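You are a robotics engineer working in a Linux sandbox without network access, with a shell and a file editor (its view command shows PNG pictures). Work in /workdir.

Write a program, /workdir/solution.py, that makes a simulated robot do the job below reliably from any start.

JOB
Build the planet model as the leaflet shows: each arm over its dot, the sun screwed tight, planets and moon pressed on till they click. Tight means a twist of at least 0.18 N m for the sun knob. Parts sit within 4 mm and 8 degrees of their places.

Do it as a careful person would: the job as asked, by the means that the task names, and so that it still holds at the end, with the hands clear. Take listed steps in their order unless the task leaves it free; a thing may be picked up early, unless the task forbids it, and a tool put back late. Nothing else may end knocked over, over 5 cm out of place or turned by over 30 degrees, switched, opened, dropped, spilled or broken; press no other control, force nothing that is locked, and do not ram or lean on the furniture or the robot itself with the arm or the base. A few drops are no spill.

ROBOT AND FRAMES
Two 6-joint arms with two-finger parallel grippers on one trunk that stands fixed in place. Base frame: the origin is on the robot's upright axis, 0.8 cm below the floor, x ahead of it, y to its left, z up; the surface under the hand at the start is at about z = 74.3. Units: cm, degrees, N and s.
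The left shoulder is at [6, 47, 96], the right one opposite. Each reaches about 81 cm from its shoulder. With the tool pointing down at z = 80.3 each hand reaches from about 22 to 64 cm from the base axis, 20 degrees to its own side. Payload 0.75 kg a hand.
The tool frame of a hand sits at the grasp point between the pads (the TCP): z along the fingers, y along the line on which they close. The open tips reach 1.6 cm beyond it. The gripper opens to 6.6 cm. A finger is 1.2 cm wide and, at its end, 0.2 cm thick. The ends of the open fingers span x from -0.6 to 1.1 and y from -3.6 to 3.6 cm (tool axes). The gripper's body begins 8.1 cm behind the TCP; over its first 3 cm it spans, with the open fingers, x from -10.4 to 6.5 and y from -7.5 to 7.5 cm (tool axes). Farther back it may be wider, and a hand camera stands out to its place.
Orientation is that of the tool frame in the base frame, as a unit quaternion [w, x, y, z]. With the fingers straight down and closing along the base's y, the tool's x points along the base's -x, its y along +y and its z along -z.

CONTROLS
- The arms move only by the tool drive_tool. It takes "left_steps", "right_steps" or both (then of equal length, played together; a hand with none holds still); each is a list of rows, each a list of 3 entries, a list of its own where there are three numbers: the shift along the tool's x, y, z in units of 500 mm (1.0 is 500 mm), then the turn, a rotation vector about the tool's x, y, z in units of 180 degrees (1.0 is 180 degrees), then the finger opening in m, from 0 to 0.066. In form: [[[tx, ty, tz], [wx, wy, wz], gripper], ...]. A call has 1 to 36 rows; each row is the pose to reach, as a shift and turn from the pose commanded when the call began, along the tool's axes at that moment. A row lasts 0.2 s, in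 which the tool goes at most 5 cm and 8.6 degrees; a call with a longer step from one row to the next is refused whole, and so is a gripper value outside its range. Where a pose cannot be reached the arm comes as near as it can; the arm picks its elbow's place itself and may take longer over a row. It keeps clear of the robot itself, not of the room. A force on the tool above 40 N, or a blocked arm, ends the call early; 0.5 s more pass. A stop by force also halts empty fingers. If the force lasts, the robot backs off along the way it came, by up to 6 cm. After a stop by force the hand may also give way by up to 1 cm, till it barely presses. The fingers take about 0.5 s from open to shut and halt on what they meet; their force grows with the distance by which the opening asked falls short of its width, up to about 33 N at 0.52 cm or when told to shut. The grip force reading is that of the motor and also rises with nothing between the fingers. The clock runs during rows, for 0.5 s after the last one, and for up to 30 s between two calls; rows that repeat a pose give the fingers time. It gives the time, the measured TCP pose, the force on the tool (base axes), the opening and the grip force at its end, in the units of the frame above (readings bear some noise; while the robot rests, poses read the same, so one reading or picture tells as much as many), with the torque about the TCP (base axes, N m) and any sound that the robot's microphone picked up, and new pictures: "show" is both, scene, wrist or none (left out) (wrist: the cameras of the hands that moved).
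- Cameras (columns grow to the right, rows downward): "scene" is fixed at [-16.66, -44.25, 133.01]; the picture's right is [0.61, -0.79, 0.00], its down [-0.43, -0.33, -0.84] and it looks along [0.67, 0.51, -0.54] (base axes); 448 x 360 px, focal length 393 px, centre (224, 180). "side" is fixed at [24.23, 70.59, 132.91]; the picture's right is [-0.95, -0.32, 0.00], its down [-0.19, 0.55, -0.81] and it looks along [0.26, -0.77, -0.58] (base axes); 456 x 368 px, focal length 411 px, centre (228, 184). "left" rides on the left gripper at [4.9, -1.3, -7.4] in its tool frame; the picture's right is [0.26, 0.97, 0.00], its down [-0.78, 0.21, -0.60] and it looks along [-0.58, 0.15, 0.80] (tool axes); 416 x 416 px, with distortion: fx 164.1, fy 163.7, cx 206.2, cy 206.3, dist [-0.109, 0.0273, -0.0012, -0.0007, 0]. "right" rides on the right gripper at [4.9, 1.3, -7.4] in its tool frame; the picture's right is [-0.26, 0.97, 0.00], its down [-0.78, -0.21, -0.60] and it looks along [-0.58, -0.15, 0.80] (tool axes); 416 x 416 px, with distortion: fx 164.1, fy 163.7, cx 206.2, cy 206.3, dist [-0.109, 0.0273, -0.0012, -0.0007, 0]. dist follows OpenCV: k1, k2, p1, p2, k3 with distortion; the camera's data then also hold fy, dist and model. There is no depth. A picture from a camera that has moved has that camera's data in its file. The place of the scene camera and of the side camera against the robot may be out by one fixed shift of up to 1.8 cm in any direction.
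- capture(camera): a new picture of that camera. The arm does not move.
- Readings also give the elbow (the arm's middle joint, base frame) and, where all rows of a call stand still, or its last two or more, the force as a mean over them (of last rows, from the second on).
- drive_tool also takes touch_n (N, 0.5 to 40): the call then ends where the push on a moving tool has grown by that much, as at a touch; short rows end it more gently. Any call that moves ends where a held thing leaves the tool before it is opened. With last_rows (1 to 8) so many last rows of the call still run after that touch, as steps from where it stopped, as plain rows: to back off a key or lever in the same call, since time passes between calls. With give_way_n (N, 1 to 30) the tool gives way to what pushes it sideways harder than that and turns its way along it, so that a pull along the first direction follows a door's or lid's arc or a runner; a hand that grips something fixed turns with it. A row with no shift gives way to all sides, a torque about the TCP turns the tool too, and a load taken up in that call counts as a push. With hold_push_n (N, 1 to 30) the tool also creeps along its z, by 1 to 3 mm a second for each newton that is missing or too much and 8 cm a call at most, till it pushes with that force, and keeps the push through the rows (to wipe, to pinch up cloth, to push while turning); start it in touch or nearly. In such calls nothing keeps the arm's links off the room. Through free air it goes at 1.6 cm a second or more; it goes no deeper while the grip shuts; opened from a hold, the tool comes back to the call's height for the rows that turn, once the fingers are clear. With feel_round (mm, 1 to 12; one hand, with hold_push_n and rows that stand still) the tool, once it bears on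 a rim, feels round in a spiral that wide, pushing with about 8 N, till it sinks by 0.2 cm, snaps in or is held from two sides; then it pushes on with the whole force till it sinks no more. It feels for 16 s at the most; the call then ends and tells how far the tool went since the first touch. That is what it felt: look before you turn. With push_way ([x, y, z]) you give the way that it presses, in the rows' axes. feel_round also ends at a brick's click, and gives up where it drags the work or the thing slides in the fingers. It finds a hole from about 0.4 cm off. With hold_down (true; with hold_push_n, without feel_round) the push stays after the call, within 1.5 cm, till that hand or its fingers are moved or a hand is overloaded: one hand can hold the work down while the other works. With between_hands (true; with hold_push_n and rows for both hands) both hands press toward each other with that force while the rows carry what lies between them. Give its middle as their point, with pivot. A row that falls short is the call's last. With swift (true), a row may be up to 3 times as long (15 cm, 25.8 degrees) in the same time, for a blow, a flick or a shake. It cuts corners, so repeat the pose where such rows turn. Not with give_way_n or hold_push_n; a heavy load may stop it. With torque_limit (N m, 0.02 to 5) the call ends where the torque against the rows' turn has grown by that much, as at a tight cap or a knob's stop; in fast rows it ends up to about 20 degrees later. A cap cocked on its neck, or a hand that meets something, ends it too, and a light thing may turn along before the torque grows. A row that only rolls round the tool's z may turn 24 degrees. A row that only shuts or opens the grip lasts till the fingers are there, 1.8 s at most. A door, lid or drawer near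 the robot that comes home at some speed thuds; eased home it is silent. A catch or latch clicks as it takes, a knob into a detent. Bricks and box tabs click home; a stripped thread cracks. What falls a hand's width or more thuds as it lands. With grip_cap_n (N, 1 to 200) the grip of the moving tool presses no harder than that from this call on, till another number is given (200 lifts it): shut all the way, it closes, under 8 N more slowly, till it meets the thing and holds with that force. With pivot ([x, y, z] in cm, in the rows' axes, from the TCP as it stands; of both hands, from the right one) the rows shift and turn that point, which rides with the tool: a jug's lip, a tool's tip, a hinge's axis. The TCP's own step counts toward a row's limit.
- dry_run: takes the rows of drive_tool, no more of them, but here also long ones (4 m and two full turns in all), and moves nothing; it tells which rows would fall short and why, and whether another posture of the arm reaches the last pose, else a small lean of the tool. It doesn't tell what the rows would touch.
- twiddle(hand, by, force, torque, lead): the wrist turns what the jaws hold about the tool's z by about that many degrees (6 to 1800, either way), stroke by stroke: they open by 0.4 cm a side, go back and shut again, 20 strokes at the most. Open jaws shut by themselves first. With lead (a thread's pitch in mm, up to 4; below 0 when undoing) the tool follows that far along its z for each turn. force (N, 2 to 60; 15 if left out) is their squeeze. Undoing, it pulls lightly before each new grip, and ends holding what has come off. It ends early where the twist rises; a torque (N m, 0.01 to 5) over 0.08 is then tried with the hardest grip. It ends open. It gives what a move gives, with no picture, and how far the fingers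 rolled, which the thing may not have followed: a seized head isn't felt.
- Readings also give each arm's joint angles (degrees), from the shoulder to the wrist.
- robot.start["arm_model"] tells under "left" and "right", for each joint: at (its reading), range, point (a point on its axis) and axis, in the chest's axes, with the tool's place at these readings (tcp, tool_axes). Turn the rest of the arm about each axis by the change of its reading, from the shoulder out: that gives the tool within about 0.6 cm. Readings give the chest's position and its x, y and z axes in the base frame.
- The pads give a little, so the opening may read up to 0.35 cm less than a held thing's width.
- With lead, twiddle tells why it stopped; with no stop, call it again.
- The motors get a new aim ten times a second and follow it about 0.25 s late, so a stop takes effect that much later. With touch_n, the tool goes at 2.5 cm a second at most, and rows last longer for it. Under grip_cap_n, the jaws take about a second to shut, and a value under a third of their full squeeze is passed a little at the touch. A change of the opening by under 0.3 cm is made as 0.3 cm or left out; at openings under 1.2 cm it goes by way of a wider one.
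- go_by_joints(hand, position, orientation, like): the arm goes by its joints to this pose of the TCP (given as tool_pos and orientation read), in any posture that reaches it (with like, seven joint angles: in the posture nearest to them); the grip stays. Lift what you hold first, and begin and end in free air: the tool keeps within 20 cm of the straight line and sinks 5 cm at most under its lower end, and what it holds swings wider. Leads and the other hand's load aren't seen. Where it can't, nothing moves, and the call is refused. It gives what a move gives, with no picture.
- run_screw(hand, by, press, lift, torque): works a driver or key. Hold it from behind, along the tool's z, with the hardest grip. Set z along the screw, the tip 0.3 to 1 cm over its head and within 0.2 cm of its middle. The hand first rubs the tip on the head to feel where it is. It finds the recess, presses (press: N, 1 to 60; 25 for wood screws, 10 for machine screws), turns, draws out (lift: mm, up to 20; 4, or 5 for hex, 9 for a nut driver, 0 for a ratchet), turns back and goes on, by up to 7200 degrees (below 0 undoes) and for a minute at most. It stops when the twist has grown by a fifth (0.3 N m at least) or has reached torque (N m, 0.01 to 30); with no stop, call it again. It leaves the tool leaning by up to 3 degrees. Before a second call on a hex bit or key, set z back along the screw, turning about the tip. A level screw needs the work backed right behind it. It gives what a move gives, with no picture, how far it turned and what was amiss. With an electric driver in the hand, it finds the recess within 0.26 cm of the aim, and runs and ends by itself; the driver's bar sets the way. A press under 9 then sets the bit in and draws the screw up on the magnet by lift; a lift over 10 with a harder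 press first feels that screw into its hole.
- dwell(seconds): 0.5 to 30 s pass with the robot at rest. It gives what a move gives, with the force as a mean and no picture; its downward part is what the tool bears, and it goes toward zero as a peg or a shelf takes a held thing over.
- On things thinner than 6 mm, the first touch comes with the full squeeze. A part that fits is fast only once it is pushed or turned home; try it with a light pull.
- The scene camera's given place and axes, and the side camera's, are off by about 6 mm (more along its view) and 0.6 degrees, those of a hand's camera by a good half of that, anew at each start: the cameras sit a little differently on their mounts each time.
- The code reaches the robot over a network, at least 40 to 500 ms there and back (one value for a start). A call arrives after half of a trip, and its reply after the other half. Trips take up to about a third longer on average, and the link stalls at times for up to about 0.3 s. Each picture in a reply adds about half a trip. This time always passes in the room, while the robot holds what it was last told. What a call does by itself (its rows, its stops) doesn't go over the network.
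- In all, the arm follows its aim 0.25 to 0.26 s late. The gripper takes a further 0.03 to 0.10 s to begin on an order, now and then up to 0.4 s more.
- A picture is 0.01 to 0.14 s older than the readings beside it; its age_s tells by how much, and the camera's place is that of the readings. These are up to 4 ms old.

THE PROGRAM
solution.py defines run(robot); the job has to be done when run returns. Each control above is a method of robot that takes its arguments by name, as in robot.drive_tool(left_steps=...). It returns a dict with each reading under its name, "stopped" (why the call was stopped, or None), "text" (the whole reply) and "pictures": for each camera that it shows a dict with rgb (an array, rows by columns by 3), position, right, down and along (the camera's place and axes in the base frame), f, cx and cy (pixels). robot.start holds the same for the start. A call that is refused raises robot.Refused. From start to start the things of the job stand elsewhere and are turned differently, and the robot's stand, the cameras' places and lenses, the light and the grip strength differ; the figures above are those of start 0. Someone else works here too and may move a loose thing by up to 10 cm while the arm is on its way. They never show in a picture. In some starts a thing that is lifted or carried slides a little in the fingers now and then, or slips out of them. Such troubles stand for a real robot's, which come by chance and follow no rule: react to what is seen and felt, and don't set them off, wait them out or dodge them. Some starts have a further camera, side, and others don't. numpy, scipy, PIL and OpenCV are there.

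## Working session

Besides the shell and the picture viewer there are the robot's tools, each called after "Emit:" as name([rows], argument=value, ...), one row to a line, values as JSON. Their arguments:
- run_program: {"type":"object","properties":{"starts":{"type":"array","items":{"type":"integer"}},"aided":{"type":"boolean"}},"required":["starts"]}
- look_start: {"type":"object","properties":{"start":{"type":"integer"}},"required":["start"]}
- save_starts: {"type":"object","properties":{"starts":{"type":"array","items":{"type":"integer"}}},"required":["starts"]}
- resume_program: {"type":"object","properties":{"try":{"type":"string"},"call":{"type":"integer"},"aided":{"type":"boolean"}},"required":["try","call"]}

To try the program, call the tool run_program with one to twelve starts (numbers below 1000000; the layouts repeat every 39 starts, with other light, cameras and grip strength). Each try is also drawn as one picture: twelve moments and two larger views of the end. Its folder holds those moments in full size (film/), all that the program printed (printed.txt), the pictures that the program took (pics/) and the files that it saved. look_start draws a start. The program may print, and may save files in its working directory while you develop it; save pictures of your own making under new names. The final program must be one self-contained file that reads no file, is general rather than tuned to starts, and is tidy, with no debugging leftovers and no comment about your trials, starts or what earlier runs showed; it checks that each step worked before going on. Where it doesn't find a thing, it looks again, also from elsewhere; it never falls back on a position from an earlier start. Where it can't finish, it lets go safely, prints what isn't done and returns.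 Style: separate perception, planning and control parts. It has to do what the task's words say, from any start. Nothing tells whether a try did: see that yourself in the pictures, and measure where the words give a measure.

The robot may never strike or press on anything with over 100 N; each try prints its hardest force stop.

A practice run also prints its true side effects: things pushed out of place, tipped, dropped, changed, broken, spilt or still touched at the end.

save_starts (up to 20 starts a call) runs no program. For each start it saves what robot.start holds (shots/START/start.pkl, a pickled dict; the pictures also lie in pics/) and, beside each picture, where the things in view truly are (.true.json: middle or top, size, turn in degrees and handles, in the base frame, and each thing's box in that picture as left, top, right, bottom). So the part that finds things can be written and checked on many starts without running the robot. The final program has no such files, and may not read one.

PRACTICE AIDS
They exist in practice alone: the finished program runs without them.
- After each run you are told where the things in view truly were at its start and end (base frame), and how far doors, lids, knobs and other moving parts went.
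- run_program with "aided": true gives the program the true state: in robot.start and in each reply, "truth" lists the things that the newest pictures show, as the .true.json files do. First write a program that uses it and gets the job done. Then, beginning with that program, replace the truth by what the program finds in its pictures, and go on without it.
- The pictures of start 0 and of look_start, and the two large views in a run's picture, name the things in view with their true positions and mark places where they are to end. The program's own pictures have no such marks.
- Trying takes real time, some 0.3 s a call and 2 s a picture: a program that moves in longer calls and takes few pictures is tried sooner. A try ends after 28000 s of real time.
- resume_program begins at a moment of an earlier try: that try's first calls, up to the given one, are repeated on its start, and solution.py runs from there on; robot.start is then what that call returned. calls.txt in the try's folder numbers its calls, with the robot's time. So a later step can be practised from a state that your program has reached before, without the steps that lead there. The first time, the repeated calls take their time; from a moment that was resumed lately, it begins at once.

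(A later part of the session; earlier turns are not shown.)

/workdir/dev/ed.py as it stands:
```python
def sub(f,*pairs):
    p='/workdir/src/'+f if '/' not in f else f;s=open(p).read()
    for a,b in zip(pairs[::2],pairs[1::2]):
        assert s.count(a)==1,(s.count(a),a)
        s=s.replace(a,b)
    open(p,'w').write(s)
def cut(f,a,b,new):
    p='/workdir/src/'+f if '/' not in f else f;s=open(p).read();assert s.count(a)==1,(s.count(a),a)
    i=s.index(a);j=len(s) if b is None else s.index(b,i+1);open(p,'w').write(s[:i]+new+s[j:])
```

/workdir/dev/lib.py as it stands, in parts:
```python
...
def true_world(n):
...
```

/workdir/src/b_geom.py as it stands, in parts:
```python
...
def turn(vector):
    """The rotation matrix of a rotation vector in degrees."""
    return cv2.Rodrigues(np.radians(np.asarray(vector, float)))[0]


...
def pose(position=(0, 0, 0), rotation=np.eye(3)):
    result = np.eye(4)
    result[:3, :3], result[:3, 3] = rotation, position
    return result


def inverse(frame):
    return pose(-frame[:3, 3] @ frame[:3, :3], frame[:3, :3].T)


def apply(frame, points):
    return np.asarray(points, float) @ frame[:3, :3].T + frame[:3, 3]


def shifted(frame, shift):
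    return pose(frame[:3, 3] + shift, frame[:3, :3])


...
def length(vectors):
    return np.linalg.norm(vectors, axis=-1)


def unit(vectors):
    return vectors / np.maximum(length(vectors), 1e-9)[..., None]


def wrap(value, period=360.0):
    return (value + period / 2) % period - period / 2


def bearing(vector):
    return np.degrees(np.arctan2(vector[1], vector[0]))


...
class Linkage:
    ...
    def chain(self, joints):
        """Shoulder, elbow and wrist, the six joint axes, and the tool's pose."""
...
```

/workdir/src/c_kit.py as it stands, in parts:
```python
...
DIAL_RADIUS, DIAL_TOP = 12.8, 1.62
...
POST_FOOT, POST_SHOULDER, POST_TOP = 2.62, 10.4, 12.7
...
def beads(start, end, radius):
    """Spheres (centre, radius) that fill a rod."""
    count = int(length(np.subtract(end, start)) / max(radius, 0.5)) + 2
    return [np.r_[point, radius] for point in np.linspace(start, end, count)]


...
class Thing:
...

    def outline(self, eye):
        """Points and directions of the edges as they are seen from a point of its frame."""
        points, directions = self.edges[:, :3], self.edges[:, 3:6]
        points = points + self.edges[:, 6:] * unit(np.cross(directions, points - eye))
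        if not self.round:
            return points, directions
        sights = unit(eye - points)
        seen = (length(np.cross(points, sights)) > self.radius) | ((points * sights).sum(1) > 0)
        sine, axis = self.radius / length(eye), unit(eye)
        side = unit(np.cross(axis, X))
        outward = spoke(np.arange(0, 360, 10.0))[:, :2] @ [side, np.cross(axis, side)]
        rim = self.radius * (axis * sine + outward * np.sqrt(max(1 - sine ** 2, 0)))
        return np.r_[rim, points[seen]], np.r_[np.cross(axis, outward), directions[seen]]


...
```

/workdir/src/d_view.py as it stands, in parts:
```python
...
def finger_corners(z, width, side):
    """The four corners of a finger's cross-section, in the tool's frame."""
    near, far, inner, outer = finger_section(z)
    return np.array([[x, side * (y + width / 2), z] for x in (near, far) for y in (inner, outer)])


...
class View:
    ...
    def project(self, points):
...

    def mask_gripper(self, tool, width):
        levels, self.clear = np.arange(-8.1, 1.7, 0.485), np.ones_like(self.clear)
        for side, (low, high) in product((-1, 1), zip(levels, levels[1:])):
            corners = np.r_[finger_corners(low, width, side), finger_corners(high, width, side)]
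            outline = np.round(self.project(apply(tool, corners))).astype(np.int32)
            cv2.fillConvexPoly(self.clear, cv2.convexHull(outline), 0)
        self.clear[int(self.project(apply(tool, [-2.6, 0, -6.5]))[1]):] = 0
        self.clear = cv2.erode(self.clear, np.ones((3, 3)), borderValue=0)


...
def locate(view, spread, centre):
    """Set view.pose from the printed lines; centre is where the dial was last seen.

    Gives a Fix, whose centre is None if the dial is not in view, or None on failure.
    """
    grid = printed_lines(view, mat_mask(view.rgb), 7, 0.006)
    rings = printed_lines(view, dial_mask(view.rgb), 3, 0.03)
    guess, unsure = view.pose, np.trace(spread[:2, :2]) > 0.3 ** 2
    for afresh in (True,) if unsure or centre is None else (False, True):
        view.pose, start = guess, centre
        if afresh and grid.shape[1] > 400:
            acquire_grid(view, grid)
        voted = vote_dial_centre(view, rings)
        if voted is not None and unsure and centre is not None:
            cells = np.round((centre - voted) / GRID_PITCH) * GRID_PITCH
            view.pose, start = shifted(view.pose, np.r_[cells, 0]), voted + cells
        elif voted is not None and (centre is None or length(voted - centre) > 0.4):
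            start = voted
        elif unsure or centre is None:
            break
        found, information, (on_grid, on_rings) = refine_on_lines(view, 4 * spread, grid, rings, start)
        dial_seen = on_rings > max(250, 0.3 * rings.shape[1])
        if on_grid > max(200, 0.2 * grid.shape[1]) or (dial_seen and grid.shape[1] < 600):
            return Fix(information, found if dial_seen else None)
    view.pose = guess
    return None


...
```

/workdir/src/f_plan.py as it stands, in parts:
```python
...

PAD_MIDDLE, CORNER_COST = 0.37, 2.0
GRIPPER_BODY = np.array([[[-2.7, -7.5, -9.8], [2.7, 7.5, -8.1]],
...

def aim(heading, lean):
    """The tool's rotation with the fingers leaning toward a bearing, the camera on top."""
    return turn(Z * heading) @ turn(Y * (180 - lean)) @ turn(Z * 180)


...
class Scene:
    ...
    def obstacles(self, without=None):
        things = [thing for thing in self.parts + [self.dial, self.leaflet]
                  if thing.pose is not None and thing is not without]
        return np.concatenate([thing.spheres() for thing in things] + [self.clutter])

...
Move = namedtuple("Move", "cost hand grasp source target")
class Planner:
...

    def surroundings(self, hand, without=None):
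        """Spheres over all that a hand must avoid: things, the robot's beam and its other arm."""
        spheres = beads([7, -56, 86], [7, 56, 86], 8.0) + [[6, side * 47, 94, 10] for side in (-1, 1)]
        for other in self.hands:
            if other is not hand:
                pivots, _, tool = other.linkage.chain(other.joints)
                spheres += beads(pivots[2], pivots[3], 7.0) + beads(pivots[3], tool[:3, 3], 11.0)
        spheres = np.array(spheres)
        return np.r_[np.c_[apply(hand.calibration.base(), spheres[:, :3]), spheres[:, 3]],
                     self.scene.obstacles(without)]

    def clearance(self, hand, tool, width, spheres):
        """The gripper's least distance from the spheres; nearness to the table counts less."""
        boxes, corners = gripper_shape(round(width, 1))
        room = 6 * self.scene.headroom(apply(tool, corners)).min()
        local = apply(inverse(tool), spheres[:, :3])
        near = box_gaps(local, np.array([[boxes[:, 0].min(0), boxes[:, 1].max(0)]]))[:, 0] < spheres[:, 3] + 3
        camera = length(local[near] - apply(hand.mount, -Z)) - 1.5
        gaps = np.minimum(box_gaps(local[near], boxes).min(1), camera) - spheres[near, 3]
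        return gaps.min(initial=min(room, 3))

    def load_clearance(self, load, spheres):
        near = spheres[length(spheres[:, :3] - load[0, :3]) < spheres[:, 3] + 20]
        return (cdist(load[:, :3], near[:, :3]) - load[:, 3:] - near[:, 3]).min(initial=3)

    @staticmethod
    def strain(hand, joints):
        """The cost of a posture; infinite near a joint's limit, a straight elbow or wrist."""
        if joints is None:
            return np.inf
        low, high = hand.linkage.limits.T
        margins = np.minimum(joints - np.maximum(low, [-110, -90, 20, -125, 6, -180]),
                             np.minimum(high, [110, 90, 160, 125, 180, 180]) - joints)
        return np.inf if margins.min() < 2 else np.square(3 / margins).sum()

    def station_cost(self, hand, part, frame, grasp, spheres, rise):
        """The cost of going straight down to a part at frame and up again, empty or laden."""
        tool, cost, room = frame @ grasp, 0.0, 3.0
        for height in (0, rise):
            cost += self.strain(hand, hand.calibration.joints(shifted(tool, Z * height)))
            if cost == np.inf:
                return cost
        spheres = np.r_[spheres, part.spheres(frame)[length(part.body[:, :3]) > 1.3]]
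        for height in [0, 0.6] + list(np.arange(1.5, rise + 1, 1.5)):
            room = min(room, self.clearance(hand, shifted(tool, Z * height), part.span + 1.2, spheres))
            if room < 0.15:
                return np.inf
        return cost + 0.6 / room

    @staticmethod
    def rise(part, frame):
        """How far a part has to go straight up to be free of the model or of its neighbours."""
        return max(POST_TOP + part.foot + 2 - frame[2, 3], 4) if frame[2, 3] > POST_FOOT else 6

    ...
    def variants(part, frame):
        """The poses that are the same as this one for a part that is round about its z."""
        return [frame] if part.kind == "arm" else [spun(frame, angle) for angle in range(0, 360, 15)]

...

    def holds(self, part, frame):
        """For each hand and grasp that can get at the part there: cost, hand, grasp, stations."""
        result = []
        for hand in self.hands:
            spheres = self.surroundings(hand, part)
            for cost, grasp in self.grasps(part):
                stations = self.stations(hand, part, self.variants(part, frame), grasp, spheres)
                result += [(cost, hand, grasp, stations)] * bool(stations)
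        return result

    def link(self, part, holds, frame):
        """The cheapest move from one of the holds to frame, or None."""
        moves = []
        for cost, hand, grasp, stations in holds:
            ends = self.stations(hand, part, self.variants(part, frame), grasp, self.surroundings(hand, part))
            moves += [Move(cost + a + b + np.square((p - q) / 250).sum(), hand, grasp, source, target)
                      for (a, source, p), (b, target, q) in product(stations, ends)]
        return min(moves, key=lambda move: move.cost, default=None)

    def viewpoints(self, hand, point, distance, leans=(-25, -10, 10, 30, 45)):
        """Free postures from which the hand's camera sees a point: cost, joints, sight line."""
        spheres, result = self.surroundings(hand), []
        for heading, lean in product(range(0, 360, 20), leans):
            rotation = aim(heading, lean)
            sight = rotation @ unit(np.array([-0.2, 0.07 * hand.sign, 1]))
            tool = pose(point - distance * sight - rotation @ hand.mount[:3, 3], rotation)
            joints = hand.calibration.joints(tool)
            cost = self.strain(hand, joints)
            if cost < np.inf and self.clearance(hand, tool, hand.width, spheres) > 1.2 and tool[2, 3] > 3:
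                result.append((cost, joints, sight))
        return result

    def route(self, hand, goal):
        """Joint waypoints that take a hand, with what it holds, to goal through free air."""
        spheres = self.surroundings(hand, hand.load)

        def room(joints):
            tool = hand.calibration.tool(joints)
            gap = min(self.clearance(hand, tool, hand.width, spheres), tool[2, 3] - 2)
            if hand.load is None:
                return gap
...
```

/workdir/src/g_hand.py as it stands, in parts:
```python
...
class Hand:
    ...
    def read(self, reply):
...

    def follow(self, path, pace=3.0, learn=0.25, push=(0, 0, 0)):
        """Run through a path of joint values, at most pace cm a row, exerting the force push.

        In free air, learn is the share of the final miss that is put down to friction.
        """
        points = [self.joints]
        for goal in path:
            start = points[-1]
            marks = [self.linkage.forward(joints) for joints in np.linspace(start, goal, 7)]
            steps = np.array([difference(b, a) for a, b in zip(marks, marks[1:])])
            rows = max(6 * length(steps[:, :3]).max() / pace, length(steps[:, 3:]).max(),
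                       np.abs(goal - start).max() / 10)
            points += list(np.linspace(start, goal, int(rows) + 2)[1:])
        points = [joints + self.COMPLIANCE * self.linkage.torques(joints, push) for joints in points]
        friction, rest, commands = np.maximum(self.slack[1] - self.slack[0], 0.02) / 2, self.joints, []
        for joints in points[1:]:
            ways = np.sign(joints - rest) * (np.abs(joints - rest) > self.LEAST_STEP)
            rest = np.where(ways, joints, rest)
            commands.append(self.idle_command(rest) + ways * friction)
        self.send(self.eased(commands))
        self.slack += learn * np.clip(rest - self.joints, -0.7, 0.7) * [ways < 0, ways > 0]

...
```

View /workdir/tmp/a.png

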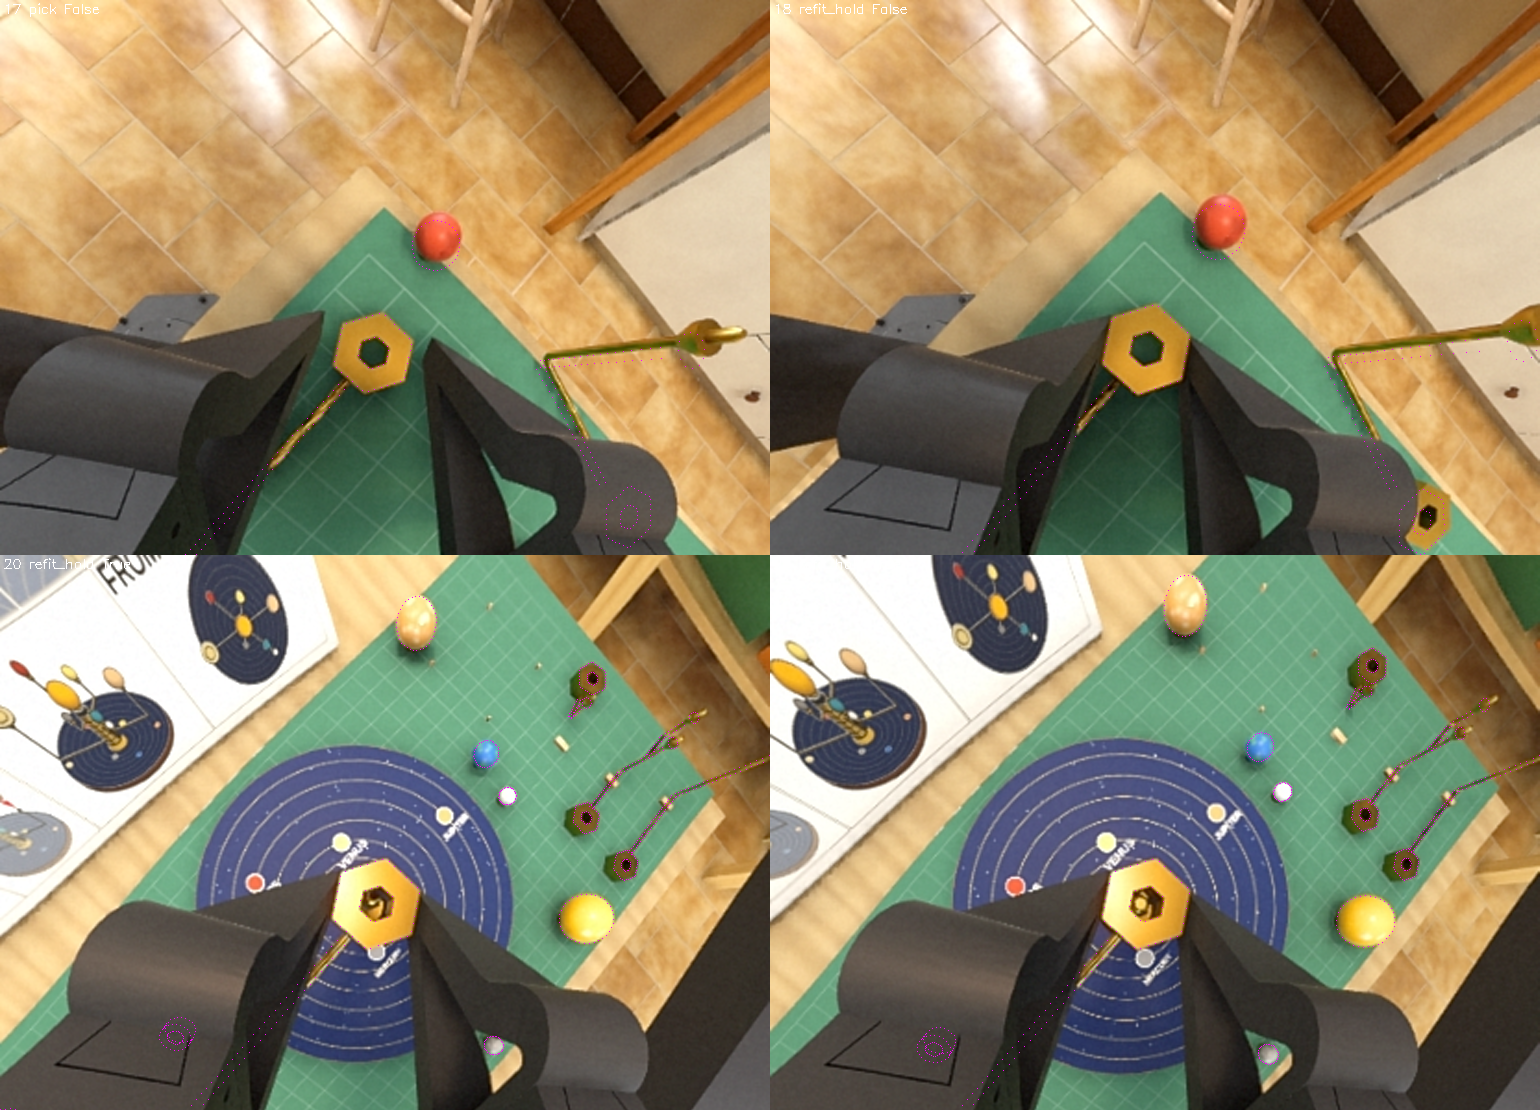

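```bash
cd /workdir/dev && python3 - <<'EOF'
from ed import *
sub('d_view.py','if on_grid > max(200, 0.2 * grid.shape[1]) or','if on_grid > max(200 if afresh else 70, 0.15 * grid.shape[1]) or',
'''            corners = np.r_[finger_corners(low, width, side), finger_corners(high, width, side)]
            outline = np.round(self.project(apply(tool, corners))).astype(np.int32)
            cv2.fillConvexPoly(self.clear, cv2.convexHull(outline), 0)
''','''            self.mask(apply(tool, np.r_[finger_corners(low, width, side), finger_corners(high, width, side)]))
''','''    def mask_gripper(self''','''    def mask(self, corners):
        cv2.fillConvexPoly(self.clear, cv2.convexHull(np.round(self.project(corners)).astype(np.int32)), 0)

    def mask_gripper(self''')
sub('f_plan.py','''

def aim(heading''','''GRIPPER_SPHERES = np.array([[0, 3.5, 0, 2], [0, -3.5, 0, 2], [0, 4.6, -4, 3], [0, -4.6, -4, 3],
                            [0, 4.5, -9, 4.2], [0, -4.5, -9, 4.2], [5.4, 0, -8.3, 3], [-8.4, 0, -12, 4.4],
                            [0, 0, -13, 6], [0, 0, -19, 6]])


def aim(heading''','PAD_MIDDLE, CORNER_COST = 0.37, 2.0','PAD_MIDDLE = 0.37')
cut('f_plan.py','    def surroundings','    def clearance','''    def surroundings(self, hand, without=None, parked=False):
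        """Spheres over all that a hand must avoid: the things, the robot's beam, and the
        other arm where it is, or else parked."""
        base = hand.calibration.base()
        spheres = beads(*apply(base, [[7, -56, 86], [7, 56, 86]]), 8.0)
        other, = (other for other in self.hands if other is not hand)
        joints = other.home if parked else other.joints
        pivots = apply(base, other.linkage.chain(joints)[0])
        spheres += beads(pivots[2], pivots[3], 6.0) + [[*apply(base, [6, y, 94]), 10] for y in (-47, 47)]
        gripper = np.c_[apply(other.calibration.tool(joints), GRIPPER_SPHERES[:, :3]), GRIPPER_SPHERES[:, 3]]
        return np.r_[spheres, gripper, self.scene.obstacles(without)]

''')
cut('f_plan.py','''    @staticmethod
    def grasps''','''    @staticmethod
    def variants''','''    @staticmethod
    def grasp_with(part, frame, rotation):
        """The grasp of a part at frame by a tool so turned, high enough to clear the ground."""
        pad = np.array([PAD_MIDDLE, 0, part.depth])
        tip_drop = ((pad - finger_corners(1.6, 0, 1)[::2]) @ rotation[2]).max()
        lift = max(tip_drop + 0.2 - part.rest_height(frame), 0)
        return inverse(frame) @ pose(frame[:3, 3] + Z * lift - rotation @ pad, rotation)

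    def grasps(self, part, frame):
        """The grasps of a part, with their costs. Best is a lean that has the camera above
        the part, and a hub taken by its flats."""
        if part.round and frame[2, 2] < 0.95:
            ways = product(range(0, 360, 20), range(-45, 50, 10))
        else:
            headings = (-150, -60, -30, 0, 30, 60, 150, 180) if part.kind == "arm" else (0,)
            frame, ways = pose(), product(headings, (-45, -35, -25, -12, 0, 12, 22, 30, 35, 40))
        for heading, lean in ways:
            cost = 3 * np.tanh(((lean - 32) / 25) ** 2) + 1.5 * (part.kind == "arm" and heading % 60 == 0)
            yield cost, self.grasp_with(part, frame, aim(heading, lean))

''')
cut('f_plan.py','    def holds(','    def route(','''    def holds(self, part, frame):
        """For each hand and grasp that can get at the part there: cost, hand, grasp, stations."""
        result = []
        for hand in self.hands:
            spheres = self.surroundings(hand, part, parked=True)
            for cost, grasp in self.grasps(part, frame):
                stations = self.stations(hand, part, self.variants(part, frame), grasp, spheres)
                result += [(cost, hand, grasp, stations)] * bool(stations)
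        return result

    def link(self, part, holds, frame):
        """The cheapest move from one of the holds to frame, or None."""
        moves, spheres = [], {hand: self.surroundings(hand, part, parked=True) for hand in self.hands}
        for cost, hand, grasp, stations in holds:
            ends = self.stations(hand, part, self.variants(part, frame), grasp, spheres[hand])
            moves += [Move(cost + a + b + np.square((p - q) / 250).sum(), hand, grasp, source, target)
                      for (a, source, p), (b, target, q) in product(stations, ends)]
        return min(moves, key=lambda move: move.cost, default=None)

    def free_places(self, part, rotations, around):
        """Poses at which a part can be set down on the mat or the dial, scattered about a point."""
        spheres, (low, high), centre = self.scene.obstacles(part), self.scene.mat, self.scene.dial.pose[:3, 3]
        for _ in range(3000):
            place = np.r_[around[:2] + self.random.normal(0, 13, 2), 0]
            on_dial = length(place - centre) < DIAL_RADIUS
            frame = pose(place, turn(Z * self.random.uniform(0, 360)) @ self.random.choice(rotations))
            frame = shifted(frame, Z * (part.rest_height(frame) + on_dial * DIAL_TOP))
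            load = part.spheres(frame)
            if on_dial:
                borne = length(load[:, :2] - centre[:2]).max() < DIAL_RADIUS - 1.5
            else:
                borne = ((load[:, :2] > low[:2] + 2) & (load[:, :2] < high[:2] - 2)).all()
            if borne and self.load_clearance(load, spheres[spheres[:, 2] > on_dial - 0.5], 2) > 1:
                yield frame

    def next_move(self, part):
        """The move that brings a part to its seat, or else to a place from which one can.

        Gives the move and whether it ends at the seat.
        """
        seat, holds = self.scene.seat(part), self.holds(part, part.pose)
        direct = self.link(part, holds, seat)
        if direct is not None and direct.cost < 7:
            return direct, True
        options, endings = [(direct.cost - 6, direct)] if direct else [], self.holds(part, seat)
        if not holds or not endings:
            raise Blocked(f"no hand can get at the {part}" + " in its seat" * bool(holds))
        rotations = [np.eye(3)] + [part.pose[:3, :3]] * bool(part.round and part.pose[2, 2] < 0.8)
        for count, place in enumerate(self.free_places(part, rotations, seat[:3, 3] - 5 * X)):
            second = self.link(part, endings, place) if place[2, 2] > 0.95 else \\
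                self.link(part, self.holds(part, place), seat)
            first = second and self.link(part, holds, place)
            if first:
                options.append((first.cost + second.cost + 3 * (place[2, 2] < 0.95), first))
            if count * len(options) > 250 or count > 400:
                break
        if not options:
            raise Blocked(f"no way to bring the {part} to its seat")
        move = min(options, key=lambda option: option[0])[1]
        return move, move is direct

    def viewpoint(self, hand, point, elevations, distances, shun=(), extra=np.zeros((0, 4))):
        """The joints of a free posture from which the hand's camera sees a point, as near as
        may be, and not along the level directions to shun; None if there is none."""
        spheres, offers = np.r_[self.surroundings(hand), extra], []
        for heading, elevation, distance, swing in product(range(0, 360, 20), elevations, distances, (12, 36, 56)):
            rotation = aim(heading, swing + elevation - 90)
            sight = rotation @ unit(turn(-Y * swing)[:, 2] + 0.1 * hand.sign * Y)
            tool = pose(point - distance * sight - rotation @ hand.mount[:3, 3], rotation)
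            joints = hand.calibration.joints(tool)
            cost = self.strain(hand, joints) + distance / 4 + sum(4 * sight[:2] @ way[:2] for way in shun)
            if cost < np.inf and tool[2, 3] > 3:
                offers.append((cost + np.abs(joints - hand.joints).sum() / 200, tool, joints))
        return next((joints for _, tool, joints in sorted(offers, key=lambda offer: offer[0])
                     if self.clearance(hand, tool, 6.6, spheres) > 1.5), None)

''')
sub('f_plan.py','''        return [frame] if part.kind == "arm" else [spun''','''        return [frame] if part.kind == "arm" or (part.round and frame[2, 2] < 0.95) else [spun''',
'''    def load_clearance(self, load, spheres):
''','''    @staticmethod
    def load_clearance(load, spheres, axes=3):
        """The least gap between two sets of spheres; with two axes, as seen from above."""
''','cdist(load[:, :3], near[:, :3])','cdist(load[:, :axes], near[:, :axes])','if frame[2, 3] > POST_FOOT else 6','if frame[2, 3] - part.foot > DIAL_TOP + 0.6 else 6')
sub('c_kit.py','''    def outline(self''','''    def rest_height(self, frame):
        """How high its origin is when it rests on level ground, turned like frame."""
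        return max(self.foot * frame[2, 2], self.radius if self.round else self.foot)

    def outline(self''')
s=open('../src/a_head.py').read()+'''

class Blocked(Setback):
    """There is no plan for a part as things stand."""
''';open('../src/a_head.py','w').write(s)
sub('g_hand.py','length(steps[:, 3:]).max(),','0.82 * length(steps[:, 3:]).max(),','pace=3.0, learn','pace=4.0, learn')
EOF
cat > u9.py <<'EOF'
from lib import *
for n in map(int,sys.argv[1:]):
    sc,H,pl=true_world(n);txt='%2d'%n;t0=time.time()
    c=sc.dial.pose[:3,3];sc.mat=np.array([c+[-19,-33,-.8],c+[14,33,0]])
    for p in sc.parts:
        if p.pose is not None: p.pose[2,3]=p.foot
    for p in sc.parts:
        txt+=' '
        for k in range(4):
            if p.pose is None: break
            try: m,fin=pl.next_move(p)
            except Blocked as e: txt+=f'[{e}]';break
            txt+='%s%.0f%s'%(m.hand.side[0],np.degrees(np.arcsin(m.grasp[2,0])),'c'*int(p.kind=='arm' and abs(wrap(bearing(m.grasp[:,1])-90,60))<5))
            if fin: break
            txt+='>' if m.target[2,3]-p.foot<1 else '^';p.pose=m.target
        p.pose=sc.seat(p);p.fitted=True
    print(txt,'%.0fs'%(time.time()-t0))
EOF
(python3 u9.py $(seq 0 19) > ../tmp/o1 2>&1 &  python3 u9.py $(seq 20 38) >../tmp/o2 2>&1; wait); cat ../tmp/o1 ../tmp/o2
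```

```text
 0 l35 r22 l30 r30c l30 r22 l40 r30 r30 l30 l35 r30 r30 l30 r30 4s
 1 l35 l-25 l30 l30c l22 r22c>l-25 l30 l30 l30 r35>l30 l30 r35 r35 l30 r35 10s
 2 l30>l35 r22 l30>r30 r12 l35 r35c r30 r30 r35 r30 l40 r30 r30 l30 r30 5s
 3 l35 r35c>l30 l40 r30c l30c>l35 r-45c>l30c l30 l35 l-45 r35 l35 r30 r30 l30 r40 4s
 4 l22 l35 l30 r30c l22 r12>l30c l35 l30 r35 r30>l30 l30 r35 r30 l30 r30 9s
 5 l30 r22 l30 r30c l-12 r30>l-12 l30 l30 l30 r35 l30 r30 r30 l30 r30 5s
 6 l-35 r22 l30>r30 r12 l30 r35c l35 r30 r35 r30 l35 r30 r30 l30 r35 4s
 7 l35 l-35c l30 r30c l30 [no hand can get at the mercury arm] l35 r35 l30 r40 l30 r30 r30 l30 r30 3s
 8 l-35 r22 l22>r30 r12 l30c>r22 r22 l35 r30 r35 r30 l35 r30 r30 l30 r30 6s
 9 l35 l30 l30 r30c l22 r22>l35c l30 l30 l30 r-45 l30 r30 r30 l30 r30 5s
10 l22 r35 l22 r30>l30 l12 r35c l30 l30 l30 r30 l30 r35 l35 l30 r30>l35 8s
11 l35 l-35 l30 l30c l22 r30>l35c l30 l30 l30 r30>l30 l30 r30 l30 l30 r30 10s
12 l22 r22 l30 r30c l30 r35c>l30c l30 l30 l30 r35 l30 r30 r30 l30 r30 4s
13 l22 r22 l30>l30 r30c l22 r-25 l35 r30 l35 r35 l35 r30 r30 l30 r30 4s
14 l22 r22 l30 r30c l30 r-25 l35 l35 l30 l30 l30 r30 r30 l30 r30 4s
15 l35c r30 [no hand can get at the mars arm in its seat] r30 l30>l35c [no hand can get at the mercury arm] l30 r35 l35 [no hand can get at the mercury ball in its seat] l35 r30>l35 r30>l30 l35>r30 r-45 19s
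16 l22 r22 l35 r30c l30c>l30 r-25>l30c l30 l35 l35 r30 l35 r30 r30 l30 r30 5s
17 l35 l22 l30 l30 l0 r22>l35c l30 l30 l30 r30>l30 l30 r30 l30 l30 r30 11s
18 l35 r30>l30 l30 r35c l-12 r35>l30c l35 r35 l30 r30>l30 l30 r30 r30 l30 r35 11s
19 l22 l30 l30 r30c l30 r22>l40c l35 l30 l30 r30>l30 l30 r30 r30 l30 r30 11s
20 l22 r22 l35 r30c l30c>l35 r30>l40c l30 l30 l35 l30 l35 r30 r30 l30 r30 5s
21 l30>r35c r22 l30>r30 r12 l40c r35>l40c l40 r30 l30>r35 r30 l30>r40 r30 r30 l30 r30 10s
22 l22 r30>l30 l22 r30c l30 r22>l30c l35 l30 l30 r30>l30 l30 r30 r30 l30 r30 10s
23 l22 r22 l35 r12 l30c>l30 r30c l30 r30 r30 r30 l35 r30 r30 l30 r30 5s
24 l35 r22 l30 r30 l22 r30c l30 r35 r30 r30>l30 l35 r35 r30 l35 r30 8s
25 l22 l35 l30 r35c l30 r30>l30c l35 r40 l30 r30>l30 l30 r30 r40 l30 r35 9s
26 l22 r22 l30 r30c l22 r30>l30c l30 l30 l30 l30 l30 r30 r30 l30 r30 4s
27 l22 l12 l30 r30c l22 r30c>l35c l30 r35 l30 r-45 l35 r35 r30 l30 r30 3s
28 l-35 [no way to bring the jupiter arm to its seat] l35>r30 r30c l35 r35>l35c l35 r35 l30>r40 l40 l40 r30 r30 l30 r30 7s
29 l35 r22 l30 r22c l30 r-25 l30 l35 l30 r30 l30 r30 r30 l30 r30 4s
30 l35 r22 l30 l22 l22 r22>l30c l30 r35 l30 r40 l30 r30 r30 l30 r30 4s
31 l35 r22 l30 r30 l22 r30c>r22 l35 r35 r30 r35>l35 l40 l30 r40 l40 r30 9s
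32 l22 l-35 l30 r40c l-25 r30>l40c l30 l30 l-35 r30>l30 l35 r30 l30 l30 r30 9s
33 l22 r22 l35 r12 l30>l30 r22 l35 r30 r30 r30 l35 r30 r30 l30 r30 5s
34 l-25 r22 l30 r30c l30 r-25 l35 l30 l30 r35 l30 r30 r30 l30 r30 4s
35 l-25c l-35 l30 r30c l22 r30c>l35c l30 l30 l30 r30>l30 l30 r30 r30 l30 r30 9s
36 l22 r30>l30 l30 l30 l35 r0>l30c l30 l30 l30 r30>l30 l30 r30 r30 l30 r30 11s
37 l35 l35 l30 r30c l22 r35>l22c l35 l30 l30 r40 l30 r30 r30 l30 r30 4s
38 l35 r22 r30 r12 l40 r30c l35 r35 l30>r30 r30 l35 r30 r30 l30 r30 9s
```

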